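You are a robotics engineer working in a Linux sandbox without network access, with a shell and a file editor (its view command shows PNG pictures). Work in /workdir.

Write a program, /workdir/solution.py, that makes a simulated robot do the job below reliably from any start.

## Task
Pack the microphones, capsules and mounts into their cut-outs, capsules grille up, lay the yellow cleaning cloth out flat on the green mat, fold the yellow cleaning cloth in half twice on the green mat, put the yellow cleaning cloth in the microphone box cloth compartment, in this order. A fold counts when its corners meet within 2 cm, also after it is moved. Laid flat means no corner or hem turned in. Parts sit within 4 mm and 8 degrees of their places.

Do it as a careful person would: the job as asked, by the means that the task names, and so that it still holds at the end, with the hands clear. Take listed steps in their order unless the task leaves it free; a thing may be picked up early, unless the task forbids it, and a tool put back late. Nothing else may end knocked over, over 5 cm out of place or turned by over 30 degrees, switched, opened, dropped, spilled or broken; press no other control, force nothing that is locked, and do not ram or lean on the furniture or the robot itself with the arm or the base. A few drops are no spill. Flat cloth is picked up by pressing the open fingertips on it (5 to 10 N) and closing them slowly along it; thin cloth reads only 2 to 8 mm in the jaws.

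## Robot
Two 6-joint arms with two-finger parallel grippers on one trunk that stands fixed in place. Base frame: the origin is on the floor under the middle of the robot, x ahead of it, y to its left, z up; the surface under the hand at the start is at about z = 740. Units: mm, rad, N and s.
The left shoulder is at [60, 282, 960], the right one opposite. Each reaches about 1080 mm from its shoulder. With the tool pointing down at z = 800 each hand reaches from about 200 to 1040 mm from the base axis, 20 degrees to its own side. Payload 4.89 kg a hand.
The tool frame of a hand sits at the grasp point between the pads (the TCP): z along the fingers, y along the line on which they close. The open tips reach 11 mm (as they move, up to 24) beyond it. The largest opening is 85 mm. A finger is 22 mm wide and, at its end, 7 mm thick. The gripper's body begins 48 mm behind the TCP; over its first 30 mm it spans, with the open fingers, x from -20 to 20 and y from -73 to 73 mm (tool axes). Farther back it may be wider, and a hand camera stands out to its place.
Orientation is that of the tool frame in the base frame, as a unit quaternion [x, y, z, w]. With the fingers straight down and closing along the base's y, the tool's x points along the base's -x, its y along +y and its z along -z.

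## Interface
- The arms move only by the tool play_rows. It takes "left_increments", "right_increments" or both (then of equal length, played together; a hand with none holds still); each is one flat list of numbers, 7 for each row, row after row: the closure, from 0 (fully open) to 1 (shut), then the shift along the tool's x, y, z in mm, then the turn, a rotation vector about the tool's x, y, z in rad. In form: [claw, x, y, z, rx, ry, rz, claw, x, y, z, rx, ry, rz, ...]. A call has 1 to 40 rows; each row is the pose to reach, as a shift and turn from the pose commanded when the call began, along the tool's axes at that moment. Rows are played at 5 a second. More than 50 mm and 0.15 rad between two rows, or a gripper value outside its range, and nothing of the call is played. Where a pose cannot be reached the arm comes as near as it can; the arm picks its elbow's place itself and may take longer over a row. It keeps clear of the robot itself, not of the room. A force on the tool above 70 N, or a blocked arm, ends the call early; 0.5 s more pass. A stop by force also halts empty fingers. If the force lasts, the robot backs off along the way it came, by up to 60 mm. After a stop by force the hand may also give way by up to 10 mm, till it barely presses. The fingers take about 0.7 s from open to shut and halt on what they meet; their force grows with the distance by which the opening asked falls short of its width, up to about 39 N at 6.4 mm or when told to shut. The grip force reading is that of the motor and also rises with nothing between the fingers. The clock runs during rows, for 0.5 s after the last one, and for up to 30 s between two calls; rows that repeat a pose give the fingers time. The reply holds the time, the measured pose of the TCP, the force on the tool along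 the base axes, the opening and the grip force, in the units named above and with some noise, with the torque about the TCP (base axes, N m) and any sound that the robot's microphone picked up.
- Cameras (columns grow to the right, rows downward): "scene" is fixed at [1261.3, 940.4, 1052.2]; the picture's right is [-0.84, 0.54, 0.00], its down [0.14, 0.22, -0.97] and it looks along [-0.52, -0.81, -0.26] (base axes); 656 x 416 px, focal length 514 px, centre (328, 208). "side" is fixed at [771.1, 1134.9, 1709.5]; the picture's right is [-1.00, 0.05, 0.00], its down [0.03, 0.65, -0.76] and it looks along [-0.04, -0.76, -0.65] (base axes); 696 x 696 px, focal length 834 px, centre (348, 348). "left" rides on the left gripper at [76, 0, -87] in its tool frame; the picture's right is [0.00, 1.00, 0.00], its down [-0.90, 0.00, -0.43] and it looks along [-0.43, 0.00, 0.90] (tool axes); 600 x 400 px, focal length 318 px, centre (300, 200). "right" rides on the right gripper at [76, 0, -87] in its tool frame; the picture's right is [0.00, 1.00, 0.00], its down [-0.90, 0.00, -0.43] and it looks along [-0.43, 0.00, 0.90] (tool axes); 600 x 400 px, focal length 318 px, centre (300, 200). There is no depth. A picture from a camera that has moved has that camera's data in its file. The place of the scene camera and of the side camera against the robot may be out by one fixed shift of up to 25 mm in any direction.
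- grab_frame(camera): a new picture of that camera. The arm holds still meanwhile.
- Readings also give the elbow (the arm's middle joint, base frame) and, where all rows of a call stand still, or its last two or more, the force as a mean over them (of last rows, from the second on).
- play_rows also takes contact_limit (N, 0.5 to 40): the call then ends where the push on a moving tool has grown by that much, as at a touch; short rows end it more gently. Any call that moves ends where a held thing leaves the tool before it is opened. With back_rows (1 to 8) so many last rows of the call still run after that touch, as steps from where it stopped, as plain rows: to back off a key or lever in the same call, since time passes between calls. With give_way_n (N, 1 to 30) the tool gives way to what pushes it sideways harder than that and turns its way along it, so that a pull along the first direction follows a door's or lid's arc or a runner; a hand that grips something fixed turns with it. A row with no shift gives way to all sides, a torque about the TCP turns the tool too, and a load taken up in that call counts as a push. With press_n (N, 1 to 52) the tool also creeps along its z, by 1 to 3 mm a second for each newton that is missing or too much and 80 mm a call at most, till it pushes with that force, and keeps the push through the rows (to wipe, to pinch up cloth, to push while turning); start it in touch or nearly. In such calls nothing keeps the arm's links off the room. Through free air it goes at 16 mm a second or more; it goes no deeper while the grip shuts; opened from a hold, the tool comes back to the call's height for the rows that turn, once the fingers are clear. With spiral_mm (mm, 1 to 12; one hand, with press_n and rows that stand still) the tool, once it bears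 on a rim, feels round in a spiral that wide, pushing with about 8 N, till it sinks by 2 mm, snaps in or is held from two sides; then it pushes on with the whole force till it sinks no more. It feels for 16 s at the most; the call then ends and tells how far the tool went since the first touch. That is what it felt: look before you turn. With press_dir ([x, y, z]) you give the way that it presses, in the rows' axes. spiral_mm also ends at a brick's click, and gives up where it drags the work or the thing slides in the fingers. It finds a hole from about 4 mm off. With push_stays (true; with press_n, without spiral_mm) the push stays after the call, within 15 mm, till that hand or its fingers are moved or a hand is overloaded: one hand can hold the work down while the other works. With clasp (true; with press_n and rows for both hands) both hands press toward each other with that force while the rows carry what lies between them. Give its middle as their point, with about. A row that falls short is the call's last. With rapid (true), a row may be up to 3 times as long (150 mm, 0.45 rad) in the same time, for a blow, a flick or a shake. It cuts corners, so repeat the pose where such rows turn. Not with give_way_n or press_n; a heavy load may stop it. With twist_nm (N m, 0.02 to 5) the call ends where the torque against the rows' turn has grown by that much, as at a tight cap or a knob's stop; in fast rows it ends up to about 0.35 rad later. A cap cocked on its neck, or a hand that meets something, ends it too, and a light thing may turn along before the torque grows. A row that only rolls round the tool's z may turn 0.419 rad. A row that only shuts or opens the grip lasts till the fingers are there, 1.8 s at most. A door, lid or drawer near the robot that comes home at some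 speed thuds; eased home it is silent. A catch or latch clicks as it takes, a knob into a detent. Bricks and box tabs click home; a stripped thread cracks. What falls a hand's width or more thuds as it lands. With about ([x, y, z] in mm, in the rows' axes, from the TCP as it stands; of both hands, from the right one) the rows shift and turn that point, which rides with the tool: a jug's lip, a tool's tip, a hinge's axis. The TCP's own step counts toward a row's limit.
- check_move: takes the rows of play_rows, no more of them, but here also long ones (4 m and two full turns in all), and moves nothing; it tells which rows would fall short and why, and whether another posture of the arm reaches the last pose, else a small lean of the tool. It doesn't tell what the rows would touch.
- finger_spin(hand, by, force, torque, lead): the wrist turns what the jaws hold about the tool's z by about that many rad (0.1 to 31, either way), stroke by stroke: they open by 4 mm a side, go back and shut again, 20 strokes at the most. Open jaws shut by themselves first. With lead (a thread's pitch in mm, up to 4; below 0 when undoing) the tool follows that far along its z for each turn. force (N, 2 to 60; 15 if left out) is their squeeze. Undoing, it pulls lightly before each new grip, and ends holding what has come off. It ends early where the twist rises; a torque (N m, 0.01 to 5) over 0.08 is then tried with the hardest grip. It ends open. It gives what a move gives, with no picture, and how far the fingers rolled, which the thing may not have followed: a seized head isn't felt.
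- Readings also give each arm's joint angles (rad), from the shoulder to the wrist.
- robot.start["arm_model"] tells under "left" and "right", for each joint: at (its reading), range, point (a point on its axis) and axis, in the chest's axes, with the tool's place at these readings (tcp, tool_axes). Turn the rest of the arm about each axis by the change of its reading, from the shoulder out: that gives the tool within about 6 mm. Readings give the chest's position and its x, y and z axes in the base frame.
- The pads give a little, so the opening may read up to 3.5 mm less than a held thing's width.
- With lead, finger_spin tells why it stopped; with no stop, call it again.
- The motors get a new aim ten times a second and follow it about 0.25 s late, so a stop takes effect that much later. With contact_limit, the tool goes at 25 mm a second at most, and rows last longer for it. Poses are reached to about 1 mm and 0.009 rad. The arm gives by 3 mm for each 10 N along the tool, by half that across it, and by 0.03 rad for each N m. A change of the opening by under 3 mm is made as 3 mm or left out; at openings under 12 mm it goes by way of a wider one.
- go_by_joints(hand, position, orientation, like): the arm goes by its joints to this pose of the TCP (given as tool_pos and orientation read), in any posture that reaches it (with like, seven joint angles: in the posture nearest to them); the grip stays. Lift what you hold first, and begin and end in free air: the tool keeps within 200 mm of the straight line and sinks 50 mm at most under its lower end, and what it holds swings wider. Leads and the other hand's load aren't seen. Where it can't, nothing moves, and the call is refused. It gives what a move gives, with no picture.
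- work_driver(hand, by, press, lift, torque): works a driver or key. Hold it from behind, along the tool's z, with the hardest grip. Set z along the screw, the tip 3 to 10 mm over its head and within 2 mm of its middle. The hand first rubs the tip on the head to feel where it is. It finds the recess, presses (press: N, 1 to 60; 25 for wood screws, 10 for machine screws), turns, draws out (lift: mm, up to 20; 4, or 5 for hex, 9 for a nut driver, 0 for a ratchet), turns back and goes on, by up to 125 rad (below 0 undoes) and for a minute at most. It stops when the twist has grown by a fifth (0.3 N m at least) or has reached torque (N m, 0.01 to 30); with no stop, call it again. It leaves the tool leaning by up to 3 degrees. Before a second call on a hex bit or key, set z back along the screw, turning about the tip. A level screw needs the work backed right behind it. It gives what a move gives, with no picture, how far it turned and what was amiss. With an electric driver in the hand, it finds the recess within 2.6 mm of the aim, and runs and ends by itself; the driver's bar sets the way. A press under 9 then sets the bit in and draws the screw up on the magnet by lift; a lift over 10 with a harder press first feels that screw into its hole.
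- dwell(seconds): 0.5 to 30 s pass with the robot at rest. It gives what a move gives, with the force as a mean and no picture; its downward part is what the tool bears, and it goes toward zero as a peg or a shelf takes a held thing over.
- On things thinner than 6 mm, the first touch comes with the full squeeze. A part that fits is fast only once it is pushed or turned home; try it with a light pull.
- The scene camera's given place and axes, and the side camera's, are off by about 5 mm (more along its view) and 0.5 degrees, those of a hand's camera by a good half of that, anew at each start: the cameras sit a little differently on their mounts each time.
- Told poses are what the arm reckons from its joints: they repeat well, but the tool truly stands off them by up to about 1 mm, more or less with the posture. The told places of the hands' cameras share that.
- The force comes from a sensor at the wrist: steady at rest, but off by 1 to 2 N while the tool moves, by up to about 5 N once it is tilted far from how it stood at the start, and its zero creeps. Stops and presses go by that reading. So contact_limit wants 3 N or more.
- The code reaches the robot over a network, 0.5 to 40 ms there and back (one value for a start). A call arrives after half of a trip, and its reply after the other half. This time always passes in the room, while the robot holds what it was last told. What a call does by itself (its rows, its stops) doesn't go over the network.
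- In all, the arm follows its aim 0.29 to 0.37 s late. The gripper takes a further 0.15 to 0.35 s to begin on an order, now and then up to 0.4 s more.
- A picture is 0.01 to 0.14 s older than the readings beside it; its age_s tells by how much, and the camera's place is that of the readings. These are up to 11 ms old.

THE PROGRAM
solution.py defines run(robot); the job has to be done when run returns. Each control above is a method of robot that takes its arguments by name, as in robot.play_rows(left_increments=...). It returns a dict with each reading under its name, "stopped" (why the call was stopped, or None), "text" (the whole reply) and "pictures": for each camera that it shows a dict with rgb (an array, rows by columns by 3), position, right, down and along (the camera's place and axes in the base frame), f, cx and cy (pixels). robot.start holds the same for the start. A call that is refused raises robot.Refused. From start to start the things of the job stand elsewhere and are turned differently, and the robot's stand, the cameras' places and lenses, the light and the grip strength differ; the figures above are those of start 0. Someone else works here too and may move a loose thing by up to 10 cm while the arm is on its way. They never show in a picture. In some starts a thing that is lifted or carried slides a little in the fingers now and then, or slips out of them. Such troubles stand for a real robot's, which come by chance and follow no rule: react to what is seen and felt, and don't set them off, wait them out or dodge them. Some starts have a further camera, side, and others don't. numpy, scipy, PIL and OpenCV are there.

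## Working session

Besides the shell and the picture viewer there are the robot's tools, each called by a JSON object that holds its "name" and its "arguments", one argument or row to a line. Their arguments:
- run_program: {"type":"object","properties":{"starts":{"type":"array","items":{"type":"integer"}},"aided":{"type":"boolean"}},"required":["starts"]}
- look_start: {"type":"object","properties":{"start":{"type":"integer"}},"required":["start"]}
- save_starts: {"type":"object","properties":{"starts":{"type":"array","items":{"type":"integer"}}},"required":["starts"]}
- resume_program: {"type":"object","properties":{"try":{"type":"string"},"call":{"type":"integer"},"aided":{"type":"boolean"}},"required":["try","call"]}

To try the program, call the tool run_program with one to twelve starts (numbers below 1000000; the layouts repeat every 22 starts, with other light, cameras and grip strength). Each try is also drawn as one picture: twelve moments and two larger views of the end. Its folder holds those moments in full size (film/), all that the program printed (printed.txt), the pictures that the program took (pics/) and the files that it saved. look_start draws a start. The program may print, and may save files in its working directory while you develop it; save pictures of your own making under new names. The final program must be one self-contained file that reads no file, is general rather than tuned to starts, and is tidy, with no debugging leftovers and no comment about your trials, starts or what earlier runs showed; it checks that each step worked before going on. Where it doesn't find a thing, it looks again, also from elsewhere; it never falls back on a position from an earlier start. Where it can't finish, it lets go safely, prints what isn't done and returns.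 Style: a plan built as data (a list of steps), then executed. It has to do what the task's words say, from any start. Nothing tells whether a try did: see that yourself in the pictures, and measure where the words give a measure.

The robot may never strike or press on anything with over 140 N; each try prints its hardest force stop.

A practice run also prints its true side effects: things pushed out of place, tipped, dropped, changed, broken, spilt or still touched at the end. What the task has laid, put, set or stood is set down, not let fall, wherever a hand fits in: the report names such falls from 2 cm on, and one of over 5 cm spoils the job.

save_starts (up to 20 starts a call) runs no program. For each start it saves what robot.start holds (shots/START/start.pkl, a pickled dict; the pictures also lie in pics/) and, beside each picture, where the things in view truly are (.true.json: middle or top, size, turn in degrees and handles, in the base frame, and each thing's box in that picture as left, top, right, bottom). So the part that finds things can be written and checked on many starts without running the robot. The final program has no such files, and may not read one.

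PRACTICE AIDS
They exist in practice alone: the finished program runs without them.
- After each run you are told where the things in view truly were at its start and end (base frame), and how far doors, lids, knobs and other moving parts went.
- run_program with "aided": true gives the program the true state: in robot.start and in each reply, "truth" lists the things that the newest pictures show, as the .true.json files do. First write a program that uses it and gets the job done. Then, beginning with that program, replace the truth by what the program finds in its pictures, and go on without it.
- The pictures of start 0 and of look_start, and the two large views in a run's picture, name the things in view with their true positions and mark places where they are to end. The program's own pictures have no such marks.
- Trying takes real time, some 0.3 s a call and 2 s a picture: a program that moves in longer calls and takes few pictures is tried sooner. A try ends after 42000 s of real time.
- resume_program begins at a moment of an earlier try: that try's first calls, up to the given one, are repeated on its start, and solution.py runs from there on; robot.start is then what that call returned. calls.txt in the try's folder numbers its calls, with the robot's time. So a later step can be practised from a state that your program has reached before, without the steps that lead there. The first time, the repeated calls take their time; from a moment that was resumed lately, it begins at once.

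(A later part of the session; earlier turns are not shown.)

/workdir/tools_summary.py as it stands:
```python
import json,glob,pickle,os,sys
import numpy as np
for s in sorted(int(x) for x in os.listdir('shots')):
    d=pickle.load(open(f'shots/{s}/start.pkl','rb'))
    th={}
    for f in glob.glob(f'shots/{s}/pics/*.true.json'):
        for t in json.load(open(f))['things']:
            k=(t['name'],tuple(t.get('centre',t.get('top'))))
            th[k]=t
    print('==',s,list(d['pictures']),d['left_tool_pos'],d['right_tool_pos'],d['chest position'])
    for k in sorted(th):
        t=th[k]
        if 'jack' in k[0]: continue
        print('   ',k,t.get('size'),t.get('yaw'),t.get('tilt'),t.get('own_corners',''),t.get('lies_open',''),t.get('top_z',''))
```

```bash
cd /workdir; python3 tools_summary.py | tail -58; mkdir -p v; cat > mont.py <<'E'
import sys
from PIL import Image, ImageDraw
def mont(files,out,cols,w,labels=None):
    ims=[Image.open(f).convert('RGB') if isinstance(f,str) else Image.fromarray(f) for f in files]
    ims=[i.resize((w,int(i.height*w/i.width)),Image.LANCZOS) for i in ims]
    h=max(i.height for i in ims)
    rows=(len(ims)+cols-1)//cols
    M=Image.new('RGB',(cols*w,rows*h))
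    for k,i in enumerate(ims):
        d=ImageDraw.Draw(i); 
        lab=labels[k] if labels else (files[k][-40:] if isinstance(files[k],str) else str(k))
        d.rectangle((0,0,6*len(lab)+4,12),fill=(0,0,0)); d.text((2,0),lab,fill=(255,255,0))
        M.paste(i,((k%cols)*w,(k//cols)*h))
    M.save(out)
if __name__=='__main__':
    mont(sys.argv[4:],sys.argv[1],int(sys.argv[2]),int(sys.argv[3]))
E
python3 mont.py v/a.jpg 4 460 $(for i in $(seq 0 11); do echo shots/$i/pics/000_side.png; done); python3 mont.py v/b.jpg 4 460 $(for i in $(seq 12 23); do echo shots/$i/pics/000_side.png; done)
```

```text
    ('swivel mount', (644.0, -116.0, 764.0)) [20.0, 32.0, 33.0] 122.0 0   
    ('swivel mount', (712.0, -65.0, 764.0)) [20.0, 32.0, 33.0] 129.0 0   
    ('yellow cleaning cloth', (1010.0, 423.0, 759.0)) None None None [[996.0, 308.0, 741.0], [1008.0, 403.0, 741.0], [1040.0, 543.0, 742.0], [948.0, 371.0, 741.0]] 0.25 795.0
== 21 ['scene', 'right', 'left', 'side'] [629.4, 277.2, 996.3] [580.8, -314.0, 1007.3] [-0.1, -0.1, 959.8]
    ('green mat', (845.0, 279.0, 740.0)) [400.0, 370.0] -135.0 None   
    ('microphone box', (704.0, 50.0, 754.0)) [250.0, 340.0, 28.0] -168.0 0   
    ('microphone box cloth compartment', (716.0, -12.0, 748.0)) [234.0, 198.0] -168.0 None   
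    ('microphone capsule', (639.0, -23.0, 762.0)) [21.0, 21.0, 28.0] 12.0 0   
    ('microphone capsule', (651.0, -79.0, 762.0)) [21.0, 21.0, 28.0] 12.0 0   
    ('pencil microphone', (740.0, -4.0, 758.0)) [20.0, 20.0, 120.0] -74.0 90   
    ('pencil microphone', (745.0, -59.0, 758.0)) [20.0, 20.0, 120.0] -81.0 90   
    ('swivel mount', (676.0, 36.0, 764.0)) [20.0, 32.0, 33.0] -75.0 0   
    ('swivel mount', (759.0, 53.0, 764.0)) [20.0, 32.0, 33.0] -82.0 0   
    ('yellow cleaning cloth', (1043.0, 539.0, 758.0)) None None None [[1024.0, 431.0, 741.0], [1033.0, 511.0, 741.0], [1089.0, 642.0, 741.0], [959.0, 508.0, 741.0]] 0.27 793.0
== 22 ['scene', 'right', 'left', 'side'] [664.2, 308.7, 990.0] [630.2, -261.1, 997.0] [-0.2, 0.0, 960.1]
    ('green mat', (845.0, 279.0, 740.0)) [400.0, 370.0] -135.0 None   
    ('microphone box', (550.0, 82.0, 754.0)) [250.0, 340.0, 28.0] -49.0 0   
    ('microphone box cloth compartment', (598.0, 123.0, 748.0)) [234.0, 198.0] -49.0 None   
    ('microphone capsule', (644.0, 61.0, 762.0)) [21.0, 21.0, 28.0] 131.0 0   
    ('microphone capsule', (689.0, 99.0, 762.0)) [21.0, 21.0, 28.0] 131.0 0   
    ('pencil microphone', (579.0, 140.0, 758.0)) [20.0, 20.0, 120.0] 45.0 90   
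    ('pencil microphone', (625.0, 171.0, 758.0)) [20.0, 20.0, 120.0] 37.0 90   
    ('swivel mount', (520.0, 129.0, 764.0)) [20.0, 32.0, 33.0] 37.0 0   
    ('swivel mount', (575.0, 65.0, 764.0)) [20.0, 32.0, 33.0] 44.0 0   
    ('yellow cleaning cloth', (1033.0, 566.0, 756.0)) None None None [[1016.0, 436.0, 741.0], [1052.0, 540.0, 742.0], [1080.0, 675.0, 742.0], [948.0, 553.0, 742.0]] 0.31 797.0
== 23 ['scene', 'right', 'left', 'side'] [554.4, 261.0, 1072.2] [631.3, -199.8, 988.4] [0.1, 0.0, 960.1]
    ('green mat', (845.0, 350.0, 740.0)) [400.0, 370.0] -135.0 None   
    ('microphone box', (725.0, 58.0, 754.0)) [250.0, 340.0, 28.0] -124.0 0   
    ('microphone box cloth compartment', (777.0, 23.0, 748.0)) [234.0, 198.0] -124.0 None   
    ('microphone capsule', (730.0, -39.0, 762.0)) [21.0, 21.0, 28.0] 56.0 0   
    ('microphone capsule', (778.0, -71.0, 762.0)) [21.0, 21.0, 28.0] 56.0 0   
    ('pencil microphone', (788.0, 46.0, 758.0)) [20.0, 20.0, 120.0] -30.0 90   
    ('pencil microphone', (830.0, 10.0, 758.0)) [20.0, 20.0, 120.0] -37.0 90   
    ('swivel mount', (715.0, 29.0, 764.0)) [20.0, 32.0, 33.0] -31.0 0   
    ('swivel mount', (762.0, 100.0, 764.0)) [20.0, 32.0, 33.0] -38.0 0   
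    ('yellow cleaning cloth', (1033.0, 604.0, 757.0)) None None None [[1017.0, 489.0, 741.0], [1040.0, 586.0, 740.0], [1072.0, 719.0, 743.0], [953.0, 560.0, 742.0]] 0.29 792.0
== 44 ['scene', 'right', 'left', 'side'] [534.0, 172.7, 981.3] [514.8, -221.4, 1069.0] [-0.1, 0.1, 960.0]
    ('green mat', (845.0, 279.0, 740.0)) [400.0, 370.0] -135.0 None   
    ('microphone box', (550.0, 82.0, 754.0)) [250.0, 340.0, 28.0] -49.0 0   
    ('microphone box cloth compartment', (598.0, 123.0, 748.0)) [234.0, 198.0] -49.0 None   
    ('microphone capsule', (644.0, 61.0, 762.0)) [21.0, 21.0, 28.0] 131.0 0   
    ('microphone capsule', (689.0, 99.0, 762.0)) [21.0, 21.0, 28.0] 131.0 0   
    ('pencil microphone', (579.0, 140.0, 758.0)) [20.0, 20.0, 120.0] 45.0 90   
    ('pencil microphone', (625.0, 171.0, 758.0)) [20.0, 20.0, 120.0] 37.0 90   
    ('swivel mount', (520.0, 129.0, 764.0)) [20.0, 32.0, 33.0] 37.0 0   
    ('swivel mount', (575.0, 65.0, 764.0)) [20.0, 32.0, 33.0] 44.0 0   
    ('yellow cleaning cloth', (1033.0, 566.0, 756.0)) None None None [[1016.0, 436.0, 741.0], [1052.0, 540.0, 742.0], [1080.0, 675.0, 742.0], [948.0, 553.0, 742.0]] 0.31 797.0
== 45 ['scene', 'right', 'left', 'side'] [715.2, 326.5, 1012.2] [576.8, -206.9, 988.2] [-0.2, -0.3, 960.1]
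    ('green mat', (845.0, 350.0, 740.0)) [400.0, 370.0] -135.0 None   
    ('microphone box', (725.0, 58.0, 754.0)) [250.0, 340.0, 28.0] -124.0 0   
    ('microphone box cloth compartment', (777.0, 23.0, 748.0)) [234.0, 198.0] -124.0 None   
    ('microphone capsule', (730.0, -39.0, 762.0)) [21.0, 21.0, 28.0] 56.0 0   
    ('microphone capsule', (778.0, -71.0, 762.0)) [21.0, 21.0, 28.0] 56.0 0   
    ('pencil microphone', (788.0, 46.0, 758.0)) [20.0, 20.0, 120.0] -30.0 90   
    ('pencil microphone', (830.0, 10.0, 758.0)) [20.0, 20.0, 120.0] -37.0 90   
    ('swivel mount', (715.0, 29.0, 764.0)) [20.0, 32.0, 33.0] -31.0 0   
    ('swivel mount', (762.0, 100.0, 764.0)) [20.0, 32.0, 33.0] -38.0 0   
    ('yellow cleaning cloth', (1033.0, 604.0, 757.0)) None None None [[1017.0, 489.0, 741.0], [1040.0, 586.0, 740.0], [1072.0, 719.0, 743.0], [953.0, 560.0, 742.0]] 0.29 792.0
```

View /workdir/v/a.jpg

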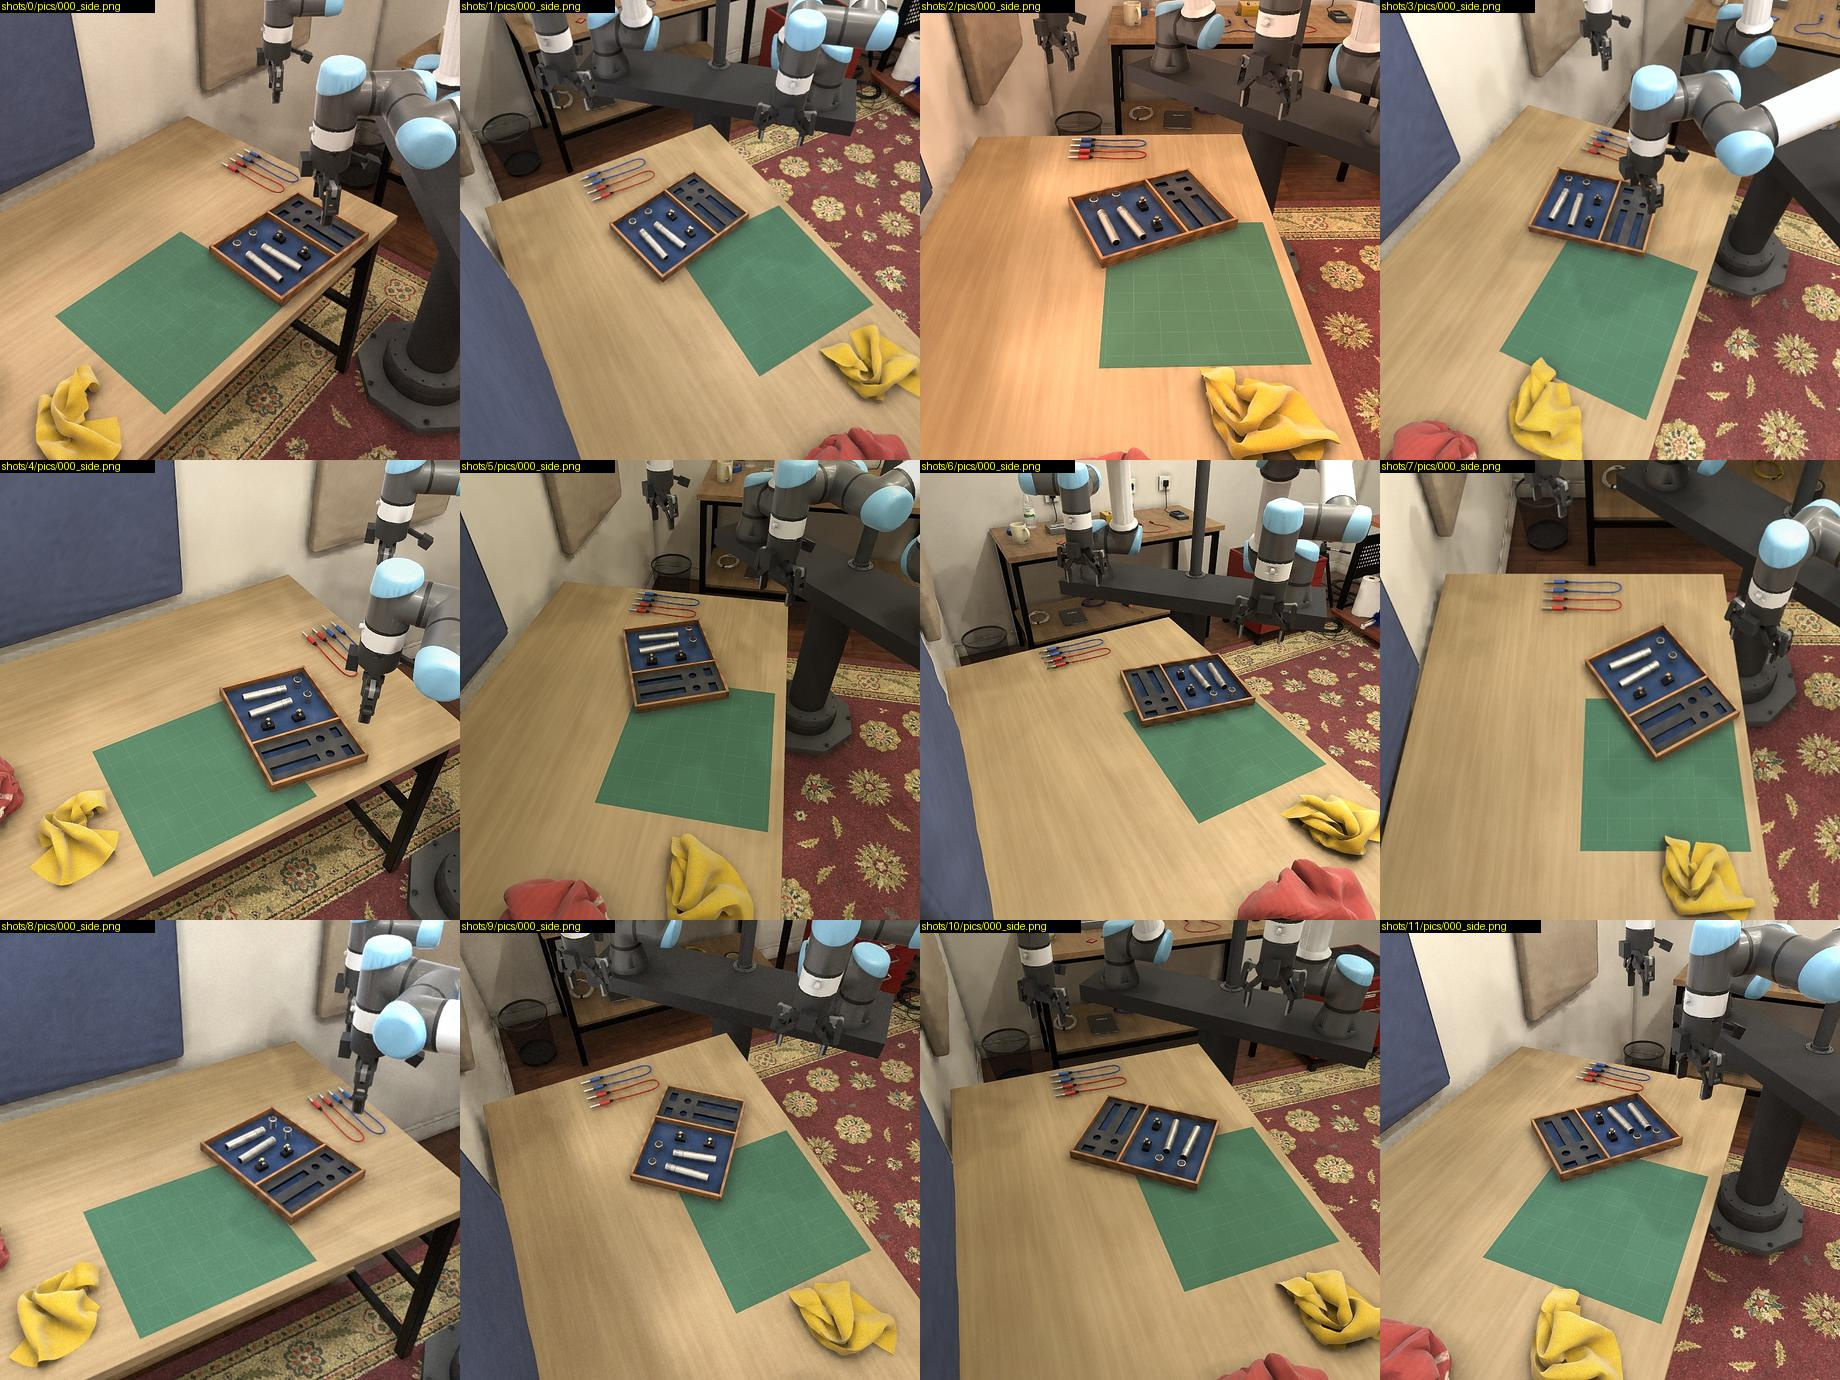

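View /workdir/v/b.jpg

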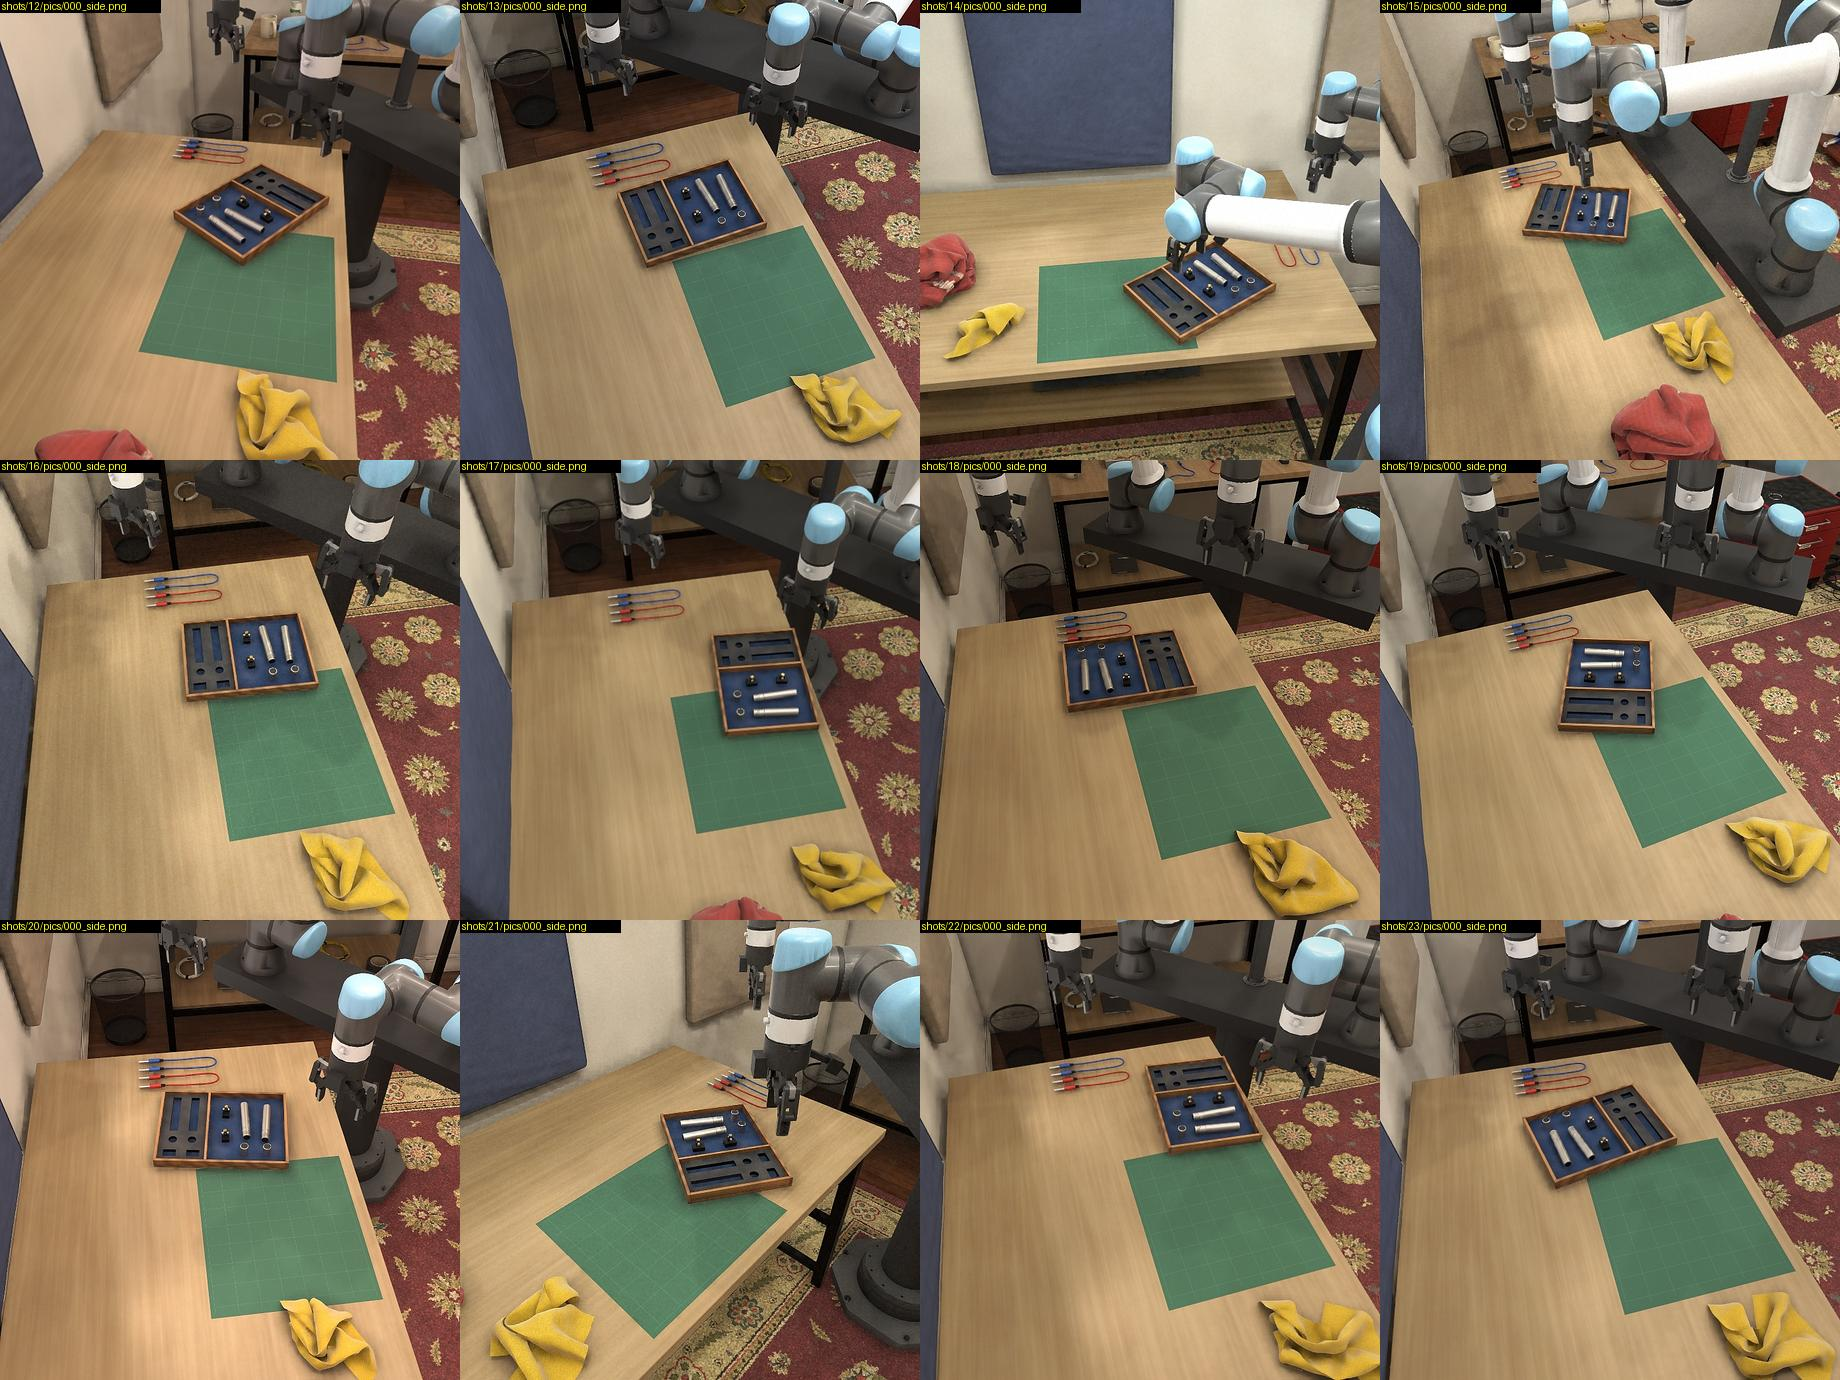

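```bash
cd /workdir; mkdir -p src
cat > src/base.py <<'E'
import numpy as np, cv2, pickle, time
from scipy.spatial.transform import Rotation as Rot, Slerp
np.set_printoptions(precision=1, suppress=True, linewidth=160)
UP=np.array([0,0,1.])
def unit(v): 
    v=np.asarray(v,float); return v/np.linalg.norm(v)
def hdir(a): return np.array([np.cos(a),np.sin(a),0.])
def down(yaw=0.,lean=0.,toward=0.):
    """tool down; yaw 0: camera on the -x side; fingers lean by lean toward the heading 'toward'"""
    R=Rot.from_rotvec(UP*yaw).as_matrix()@np.diag([-1.,1,-1])
    return Rot.from_rotvec(np.cross(hdir(toward),UP)*lean).as_matrix()@R
BASE={'left':np.array([60,420.,960]),'right':np.array([60,-420.,960])}
def ik(hand,p,R):
    s=1 if hand=='left' else -1
    w=np.asarray(p)-242*R[:,2]-BASE[hand]
    r=np.hypot(w[0],w[1])
    a=np.arctan2(w[1],w[0])+s*np.arcsin(min(1,135/r))
    e=hdir(a); n=np.cross(UP,e)
    a5=np.cross(R[:,2],n); a5=unit(a5)
    q=w-100*a5
    x,z=q@e,q[2]
    d=np.hypot(x,z)
    q6=np.arctan2(np.cross(a5,-R[:,0])@(-R[:,2]),a5@(-R[:,0]))
    return d,q6,a
class Bot:
    def __init__(s,robot):
        s.r=robot; s.last=robot.start; s.cmd={}; s.claw={}; s.n=0
        for h in ('left','right'):
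            s.sync(h); s.claw[h]=float(np.clip(1-s.last[h+'_opening']/85,0,1))
            if s.last[h+'_opening']<12 and s.last[h+'_grip_force']>10: s.claw[h]=1.
    def meas(s,h): return np.array(s.last[h+'_tool_pos'],float),Rot.from_quat(s.last[h+'_orientation']).as_matrix()
    def sync(s,h): s.cmd[h]=s.meas(h)
    def rows(s,h,poses,claws):
        p0,R0=s.cmd[h]; out=[]
        for (p,R),c in zip(poses,claws):
            out+= [float(c)]+list(R0.T@(np.asarray(p)-p0))+list(Rot.from_matrix(R0.T@R).as_rotvec())
        return [float(x) for x in out]
    def play(s,plans,**kw):
        n=max(len(v[0]) for v in plans.values())
        for h,(P,C) in plans.items():
            P+= [P[-1]]*(n-len(P)); C+=[C[-1]]*(n-len(C))
        for i in range(0,n,40):
            a={h+'_increments':s.rows(h,P[i:i+40],C[i:i+40]) for h,(P,C) in plans.items()}
            s.last=s.r.play_rows(**a,**kw)
            for h,(P,C) in plans.items():
                s.cmd[h]=(np.array(P[i:i+40][-1][0],float),P[i:i+40][-1][1]); s.claw[h]=C[i:i+40][-1]
                if s.last['stopped'] or 'press_n' in kw: s.sync(h)
            if s.last['stopped']: print('STOP',s.last['stopped']); break
        return s.last
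    def path(s,h,ways,step=40,turn=0.13):
        p0,R0=s.cmd[h]; P=[]
        for p,R in ways:
            p=np.asarray(p,float); R=R0 if R is None else R
            rv=Rot.from_matrix(R@R0.T).as_rotvec()
            n=max(1,int(np.ceil(max(np.linalg.norm(p-p0)/step,np.linalg.norm(rv)/turn))))
            for k in range(1,n+1): P.append((p0+(p-p0)*k/n,Rot.from_rotvec(rv*k/n).as_matrix()@R0))
            p0,R0=p,R
        return P
    def move(s,h,*ways,claw=None,step=40,hold=1,**kw):
        P=s.path(h,ways,step); P+=[P[-1]]*hold
        c=s.claw[h] if claw is None else claw
        return s.play({h:(P,[c]*len(P))},**kw)
    def grip(s,h,claw,n=3,**kw):
        return s.play({h:([s.cmd[h]]*n,[claw]*n)},**kw)
    def pic(s,cam,name=None):
        r=s.r.grab_frame(camera=cam); s.last=r
        p=r['pictures'][cam]
        s.n+=1
        with open(f'p{s.n:02d}_{name or ""}_{cam}.pkl','wb') as f: pickle.dump(dict(p,truth=r.get('truth'),reading={k:v for k,v in r.items() if k not in('pictures','text','truth')}),f)
        return p
    def state(s,h):
        l=s.last
        return f"t={l['time']} {h} pos={l[h+'_tool_pos']} F={l[h+'_force']} open={l[h+'_opening']} gf={l[h+'_grip_force']} q={l[h+'_joint angles']}"
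def thing(reply,name):
    t=reply['truth']
    if isinstance(t,dict): t=t.get('things',t)
    return [x for x in t if x['name']==name]
E
cat > exp1.py <<'E'
def run(robot):
    b=Bot(robot)
    print(robot.start['truth'])
    box=thing(robot.start,'microphone box')[0]
    c=np.array(box['centre']); yaw=np.radians(box['yaw'])
    ex,ey=hdir(yaw),hdir(yaw+np.pi/2)
    t0=time.time()
    r=b.move('left',([c[0]-30,c[1],980],down(0)))
    print(r.keys(), list(r['pictures']) if 'pictures' in r else None); print(r['text'])
    b.pic('left')
    for off,z in ((63,860),(-105,860)):
        p=c+ey*off
        b.move('left',([p[0]-70,p[1],z],down(0,-0.35,0)))
        print(b.state('left'),ik('left',*b.cmd['left']))
        b.pic('left')
    p=c+ey*63
    b.move('left',([p[0]-120,p[1],830],down(0,0.3,0)))
    b.pic('left')
    b.move('left',([p[0]-120,p[1],1000],down(0,0,0)))
    b.move('left',([900,560,1000],down(0,0,0)))
    print(b.state('left'),ik('left',*b.cmd['left']))
    b.pic('left')
    b.move('left',([900,560,1000],down(1.4,0,0)),([1000,560,950],down(2.8,0.45,0.15)))
    print(b.state('left'),ik('left',*b.cmd['left']))
    b.pic('left')
    print(b.last['text'])
    P=b.path('left',[([1200,560,800],None)],60)
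    print(robot.check_move(left_increments=b.rows('left',P,[0]*len(P))))
    print([ik('left',*p) for p in P])
    print(time.time()-t0)
E
cat src/base.py exp1.py > solution.py
```

```text
(no output)
```

{"name": "run_program", "arguments": {
  "starts": [0],
  "aided": true
}}

```text
start 0: the program ran to its end; ended at 19 s after 14 calls; force stops 0; side effects: none; picture: runs/003_start0/film.png
truly, at the start (base frame, mm): microphone box middle [550.0, 83.0, 754.0], turned -49.0 degrees; pencil microphone middle [579.0, 141.0, 758.0], turned 45.0 degrees; microphone capsule middle [644.0, 61.0, 762.0], turned 131.0 degrees; swivel mount middle [520.0, 130.0, 764.0], turned 37.0 degrees; pencil microphone middle [625.0, 171.0, 758.0], turned 38.0 degrees; microphone capsule middle [688.0, 99.0, 762.0], turned 131.0 degrees; swivel mount middle [575.0, 65.0, 764.0], turned 44.0 degrees; yellow cleaning cloth middle [1033.0, 566.0, 756.0], its own corners [[1016.0, 436.0, 741.0], [1052.0, 541.0, 742.0], [1080.0, 676.0, 742.0], [947.0, 553.0, 742.0]], 31% lying open; green mat top [845.0, 279.0, 740.0], turned -135.0 degrees; microphone box cloth compartment top [598.0, 124.0, 748.0], turned -49.0 degrees; blue jack lead middle [543.0, -260.0, 743.0]; red jack lead middle [592.0, -210.0, 743.0]; blue jack plug middle [637.0, -329.0, 747.0], turned -135.0 degrees; blue jack plug middle [612.0, -354.0, 747.0], turned -135.0 degrees; red jack plug middle [661.0, -305.0, 747.0], turned -135.0 degrees; red jack plug middle [687.0, -279.0, 747.0], turned -135.0 degrees
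truly, at the end (base frame, mm): microphone box middle [550.0, 83.0, 754.0], turned -49.0 degrees; pencil microphone middle [579.0, 141.0, 758.0], turned 45.0 degrees; microphone capsule middle [644.0, 61.0, 762.0], turned 131.0 degrees; swivel mount middle [520.0, 130.0, 764.0], turned 37.0 degrees; pencil microphone middle [625.0, 171.0, 758.0], turned 38.0 degrees; microphone capsule middle [688.0, 99.0, 762.0], turned 131.0 degrees; swivel mount middle [575.0, 65.0, 764.0], turned 44.0 degrees; yellow cleaning cloth middle [1033.0, 566.0, 756.0], its own corners [[1016.0, 436.0, 741.0], [1052.0, 541.0, 742.0], [1080.0, 676.0, 742.0], [947.0, 553.0, 742.0]], 31% lying open; green mat top [845.0, 279.0, 740.0], turned -135.0 degrees; microphone box cloth compartment top [598.0, 124.0, 748.0], turned -49.0 degrees; blue jack lead middle [543.0, -260.0, 743.0]; red jack lead middle [592.0, -210.0, 743.0]; blue jack plug middle [637.0, -329.0, 747.0], turned -135.0 degrees; blue jack plug middle [612.0, -354.0, 747.0], turned -135.0 degrees; red jack plug middle [661.0, -305.0, 747.0], turned -135.0 degrees; red jack plug middle [687.0, -279.0, 747.0], turned -135.0 degrees
yaw': 37.0, 'tilt': 0, 'foot_top_z': [748.0, 781.0]}, {'name': 'pencil microphone', 'centre': [625.0, 171.0, 758.0], 'size': [20.0, 20.0, 120.0], 'yaw': 38.0, 'tilt': 90, 'foot_top_z': [748.0, 768.0]}, {'name': 'microphone capsule', 'centre': [688.0, 99.0, 762.0], 'size': [21.0, 21.0, 28.0], 'yaw': 131.0, 'tilt': 0, 'foot_top_z': [748.0, 776.0]}, {'name': 'swivel mount', 'centre': [575.0, 65.0, 764.0], 'size': [20.0, 32.0, 33.0], 'yaw': 44.0, 'tilt': 0, 'foot_top_z': [748.0, 781.0]}, {'name': 'yellow cleaning cloth', 'centre': [1033.0, 566.0, 756.0], 'corners': [[937.0, 633.0, 752.0], [1016.0, 436.0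, 741.0], [1102.0, 509.0, 752.0], [1080.0, 676.0, 742.0]], 'top_z': 797.0, 'own_corners': [[1016.0, 436.0, 741.0], [1052.0, 541.0, 742.0], [1080.0, 676.0, 742.0], [947.0, 553.0, 742.0]], 'lies_open': 0.31}, {'name': 'green mat', 'top': [845.0, 279.0, 740.0], 'size': [400.0, 370.0], 'yaw': -135.0}, {'name': 'microphone box cloth compartment', 'top': [598.0, 124.0, 748.0], 'size': [234.0, 198.0], 'yaw': -49.0}, {'name': 'blue jack lead', 'centre': [543.0, -260.0, 743.0], 'corners': [[499.0, -201.0, 742.0], [484.0, -216.0, 742.0], [587.0, -329.0, 747.0], [612.0, -304.0, 747.0]], 'top_z': 747.0}, {'name': 'red jack lead', 'centre': [592.0, -210.0, 743.0], 'corners': [[549.0, -151.0, 742.0], [533.0, -167.0, 742.0], [636.0, -280.0, 747.0], [662.0, -255.0, 747.0]], 'top_z': 747.0}, {'name': 'blue jack plug', 'centre': [637.0, -329.0, 747.0], 'size': [14.0, 14.0, 74.0], 'yaw': -135.0, 'tilt': 90, 'foot_top_z': [740.0, 754.0]}, {'name': 'blue jack plug', 'centre': [612.0, -354.0, 747.0], 'size': [14.0, 14.0, 74.0], 'yaw': -135.0, 'tilt': 90, 'foot_top_z': [740.0, 754.0]}, {'name': 'red jack plug', 'centre': [661.0, -305.0, 747.0], 'size': [14.0, 14.0, 74.0], 'yaw': -135.0, 'tilt': 90, 'foot_top_z': [740.0, 754.0]}, {'name': 'red jack plug', 'centre': [687.0, -279.0, 747.0], 'size': [14.0, 14.0, 74.0], 'yaw': -135.0, 'tilt': 90, 'foot_top_z': [740.0, 754.0]}], 'pictures': {}}
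[(np.float64(795.608904365622), np.float64(2.520051555180996), np.float64(0.29412699883518456)), (np.float64(830.8345403936814), np.float64(2.5315227671034726), np.float64(0.28143303377270645)), (np.float64(867.516552878292), np.float64(2.5420434909868117), np.float64(0.26978386301958257)), (np.float64(905.4769868539024), np.float64(2.5517270768570866), np.float64(0.2590562061907448)), (np.float64(944.5610090944625), np.float64(2.5606695538231206), np.float64(0.24914535785232655))]
56.83532977104187
```

```bash
cd /workdir; ls runs/003_start0 runs/003_start0/*/ | head -70; cut -c1-700 runs/003_start0/printed.txt | tail -n +2 | head -70; cat runs/003_start0/calls.txt | cut -c1-200
```

```text
runs/003_start0:
calls.txt
film
film.png
p01__left.pkl
p02__left.pkl
p03__left.pkl
p04__left.pkl
p05__left.pkl
p06__left.pkl
pics
printed.txt
solution.py

runs/003_start0/film/:
00_0s.png
01_0s.png
02_6s.png
03_6s.png
04_6s.png
05_13s.png
06_13s.png
07_19s.png
08_19s.png
09_19s.png
10_19s.png
11_19s.png

runs/003_start0/pics/:
000_left.json
000_left.png
000_right.json
000_right.png
000_scene.json
000_scene.png
000_side.json
000_side.png
002_left.json
002_left.png
004_left.json
004_left.png
007_left.json
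007_left.png
009_left.json
009_left.png
013_left.json
013_left.png
016_left.json
016_left.png
dict_keys(['stopped', 'text', 'time', 'left_tool_pos', 'left_orientation', 'left_force', 'left_ft_torque', 'left_opening', 'left_grip_force', 'left_joint angles', 'left_elbow', 'right_tool_pos', 'right_orientation', 'right_force', 'right_ft_torque', 'right_opening', 'right_grip_force', 'right_joint angles', 'right_elbow', "left joints allow a turn about the tool's z of", 'chest position', 'chest axes', 'truth', 'pictures']) []
time: 2.1
left_tool_pos: [519.9, 82.9, 979.5]
left_orientation: [0.001, 1.0, 0.0, 0.0]
left_force: [-0.7, 0.3, -0.7]
left_ft_torque: [-0.03, -0.09, -0.01]
left_opening: 85.2
left_grip_force: 0.1
left_joint angles: [0.396, 0.222, 0.0, 1.751, 1.972, 1.571, 0.394]
left_elbow: [144.1, 376.9, 1375.0]
right_tool_pos: [566.6, -264.7, 1005.8]
right_orientation: [0.001, 1.0, 0.0, -0.001]
right_force: [0.0, 0.0, -0.1]
right_ft_torque: [0.02, 0.01, 0.0]
right_opening: 85.2
right_grip_force: 0.1
right_joint angles: [0.042, 0.106, 0.0, 1.815, 1.92, 1.571, 0.044]
right_elbow: [105.0, -411.0, 1382.9]
left joints allow a turn about the tool's z of: [3.316, -2.618]
chest position: [0.1, -0.1, 960.1]
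chest axes: [[1.0, -0.0001, 0.0], [0.0001, 1.0, -0.0001], [0.0, 0.0001, 1.0]]
t=3.7 left pos=[527.6, 124.7, 860.1] F=[-0.7, -0.8, 0.4] open=85.2 gf=0.0 q=[0.274, 0.464, 0.0, 1.702, 1.831, 1.475, 0.257] (np.float64(540.1829405472598), np.float64(0.25918568596286795), np.float64(-0.2751055815037349))
t=5.5 left pos=[400.9, 14.3, 860.5] F=[-0.1, 0.7, -0.6] open=85.2 gf=0.1 q=[0.534, 0.389, 0.0, 1.826, 1.916, 1.396, 0.504] (np.float64(500.98535771383223), np.float64(0.504822883996069), np.float64(-0.5317313070404452))
t=13.4 left pos=[899.8, 560.6, 999.4] F=[-0.5, 0.0, 0.0] open=85.2 gf=0.1 q=[-0.325, 0.972, 0.0, 0.49, 1.461, 1.567, -0.325] (np.float64(792.6760934908746), np.float64(-0.32434788844938367), np.float64(0.3243478884493837))
t=18.8 left pos=[1000.3, 560.2, 950.0] F=[-1.1, 0.7, 1.2] open=85.2 gf=0.1 q=[-0.307, 1.002, 0.0, 0.733, 2.178, 1.501, 2.512] (np.float64(762.0431590392002), np.float64(2.5074951003915396), np.float64(0.30801189285067176))
taken
{'stopped': None, 'text': 'left hand would fall short: row 2, 3, 4, 5 (row 2: joint 3 at its end (1 is at the shoulder); short by 18.0 mm and 0.0 rad; no clear posture reaches the last pose from here)', 'left hand would fall short': 'row 2, 3, 4, 5 (row 2: joint 3 at its end (1 is at the shoulder); short by 18.0 mm and 0.0 rad; no clear posture reaches the last pose from here)', 'truth': [{'name': 'microphone box', 'centre': [550.0, 83.0, 754.0], 'size': [250.0, 340.0, 28.0], 'yaw': -49.0, 'tilt': 0, 'foot_top_z': [740.0, 768.0]}, {'name': 'pencil microphone', 'centre': [579.0, 141.0, 758.0], 'size': [20.0, 20.0, 120.0], 'yaw': 45.0, 'tilt': 90, 'foot_top_z': [748.0, 768.0]}, {'name': 'micro
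[(np.float64(795.608904365622), np.float64(2.520051555180996), np.float64(0.29412699883518456)), (np.float64(830.8345403936814), np.float64(2.5315227671034726), np.float64(0.28143303377270645)), (np.float64(867.516552878292), np.float64(2.5420434909868117), np.float64(0.26978386301958257)), (np.float64(905.4769868539024), np.float64(2.5517270768570866), np.float64(0.2590562061907448)), (np.float64(944.5610090944625), np.float64(2.5606695538231206), np.float64(0.24914535785232655))]
56.83532977104187
1 2.1 s play_rows
2 2.1 s grab_frame
3 3.7 s play_rows
4 3.7 s grab_frame
5 5.5 s play_rows
6 5.5 s grab_frame
7 7.6 s play_rows
8 7.6 s grab_frame
9 9.4 s play_rows
10 13.4 s play_rows
11 13.4 s grab_frame
12 18.8 s play_rows
13 18.8 s grab_frame
14 18.9 s check_move
```

```bash
cd /workdir; python3 mont.py v/a.jpg 2 900 runs/003_start0/pics/{002,004,007,009,013,016}_left.png
```

```text
(no output)
```

View /workdir/v/a.jpg

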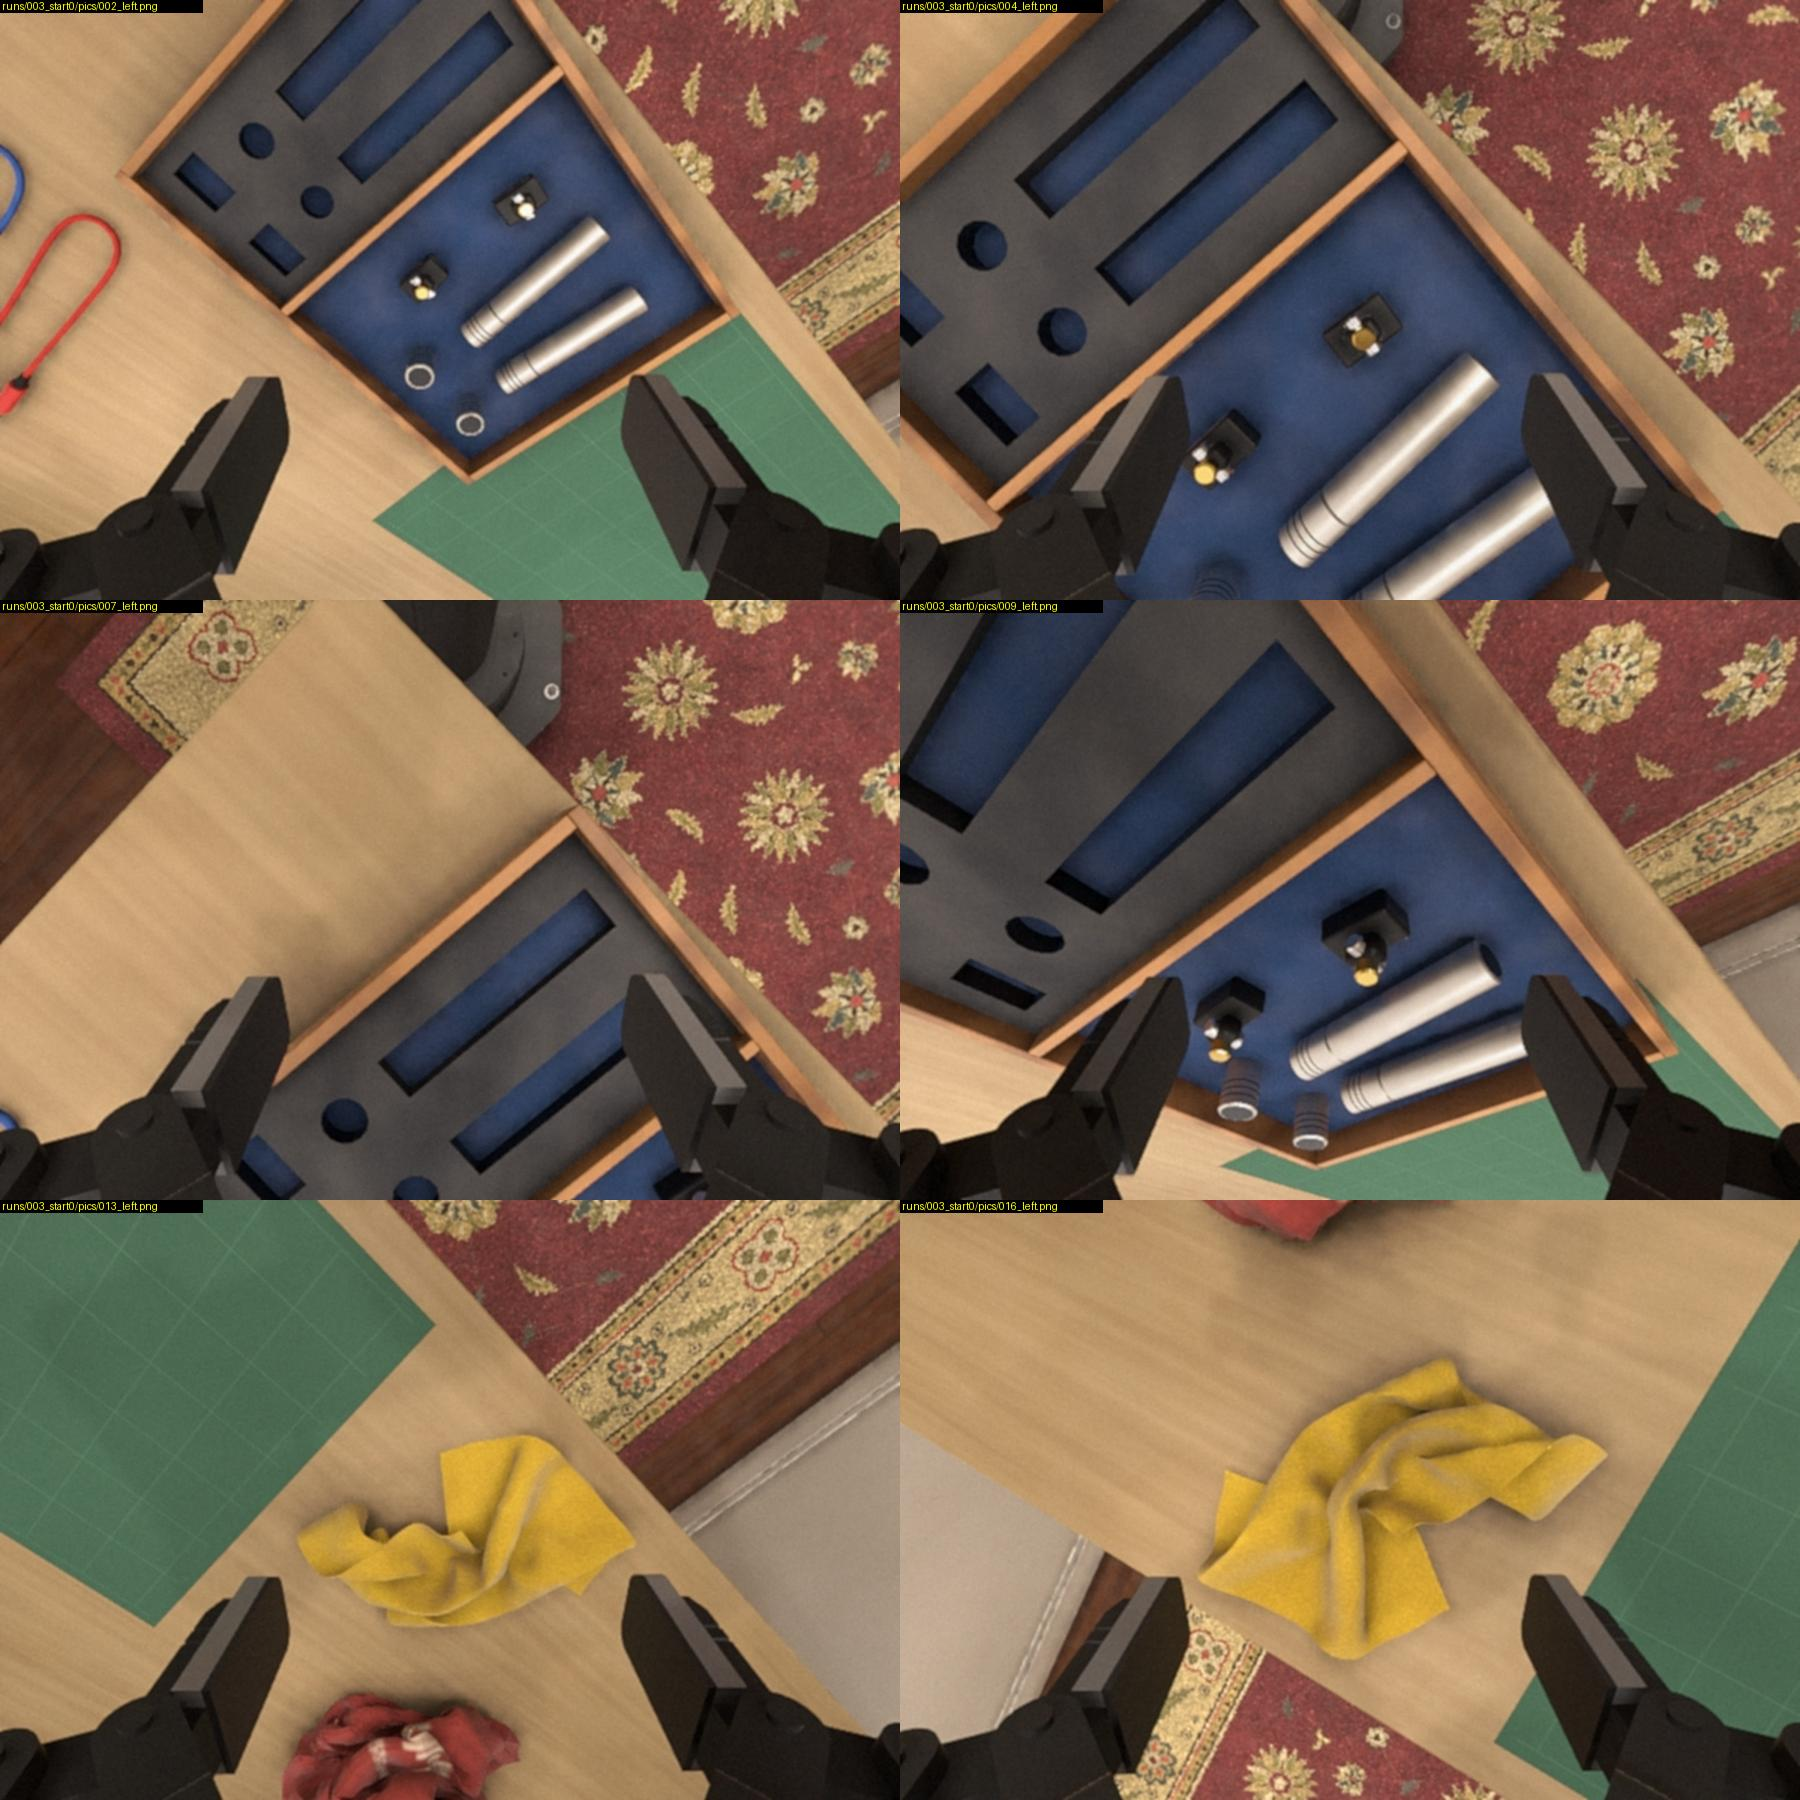

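```bash
cd /workdir; cat >> src/base.py <<'E'
def cl(b,tag=''):
    t=thing(b.last,'yellow cleaning cloth')
    if t: 
        c=np.array(t[0]['own_corners']); print(tag,'t',b.last['time'],'cloth',c.astype(int).tolist(),t[0]['lies_open'],'top',t[0]['top_z'],'sides',np.linalg.norm(c-np.roll(c,1,0),axis=1).round())
        return c
def claw_for(w): return float(np.clip(1-w/85,0,1))
def lean_for(h,p,yaw,lim=800):
    """lean about the closing axis"""
    best=None
    for l in np.radians(np.arange(0,56,2.5)):
        for s in (1,-1):
            R=down(yaw,s*l,yaw)
            d=ik(h,p,R)[0]
            if d<lim: return R,s*l
    return None,None
def pinch(b,h,xy,yaw,w=36,z=740,press=7,n=8):
    tip=np.array([xy[0],xy[1],z*1.])
    R,l=lean_for(h,tip+[0,0,60],yaw,790)
    tcp=tip-R[:,2]*23+UP*abs(np.sin(l))*11
    b.move(h,(tcp+UP*90,R),claw=claw_for(w))
    b.move(h,(tcp+UP*12,R),step=25)
    b.move(h,(tcp-UP*10,R),step=4,contact_limit=4)
    print('touch',np.degrees(l),tcp,b.state(h))
    cs=list(np.linspace(claw_for(w),1,n+1))+[1,1]
    b.play({h:([b.cmd[h]]*len(cs),cs)},press_n=press,press_dir=[float(x) for x in R.T@-UP])
    print('pinched',b.state(h))
    return R
E
cat > exp2.py <<'E'
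def run(robot):
    b=Bot(robot); h='left'
    c=cl(b)
    b.move(h,([900,440,950],down(0,0.2,0)))
    R=pinch(b,h,c[3]+[22,5,0],0.1)
    b.pic('left')
    p=b.cmd[h][0]
    b.move(h,(p+UP*40,R),step=10); print(b.state(h))
    b.pic('left'); b.pic('side'); cl(b)
    b.move(h,(p+[-60,-60,200],R),([800,400,1200],down(0)),step=25,hold=4); print(b.state(h))
    b.pic('side'); cl(b); b.pic('scene')
    b.move(h,([900,330,1170],down(0,.3,0)),([900,330,1100],None),([620,330,850],down(0)),([580,330,780],down(0)),step=20,hold=3); print(b.state(h))
    b.pic('side'); cl(b)
    b.grip(h,0.4)
    b.move(h,([700,330,1050],down(0)))
    b.pic('left'); cl(b)
E
cat src/base.py exp2.py > solution.py; cat > show.py <<'E'
import sys,glob,os
from mont import mont
r=sorted(glob.glob('runs/*'))[-1] if len(sys.argv)<2 or sys.argv[1]=='-' else glob.glob('runs/%s*'%sys.argv[1])[0]
fs=[f for f in sorted(glob.glob(r+'/pics/*.png')) if '/000_' not in f]
cols=int(sys.argv[2]) if len(sys.argv)>2 else 3
w=int(sys.argv[3]) if len(sys.argv)>3 else 500
if len(sys.argv)>4: fs=eval('fs[%s]'%sys.argv[4])
mont(fs,'v/a.jpg',cols,w,[os.path.basename(f) for f in fs]); print(r,len(fs))
E
```

```text
(no output)
```

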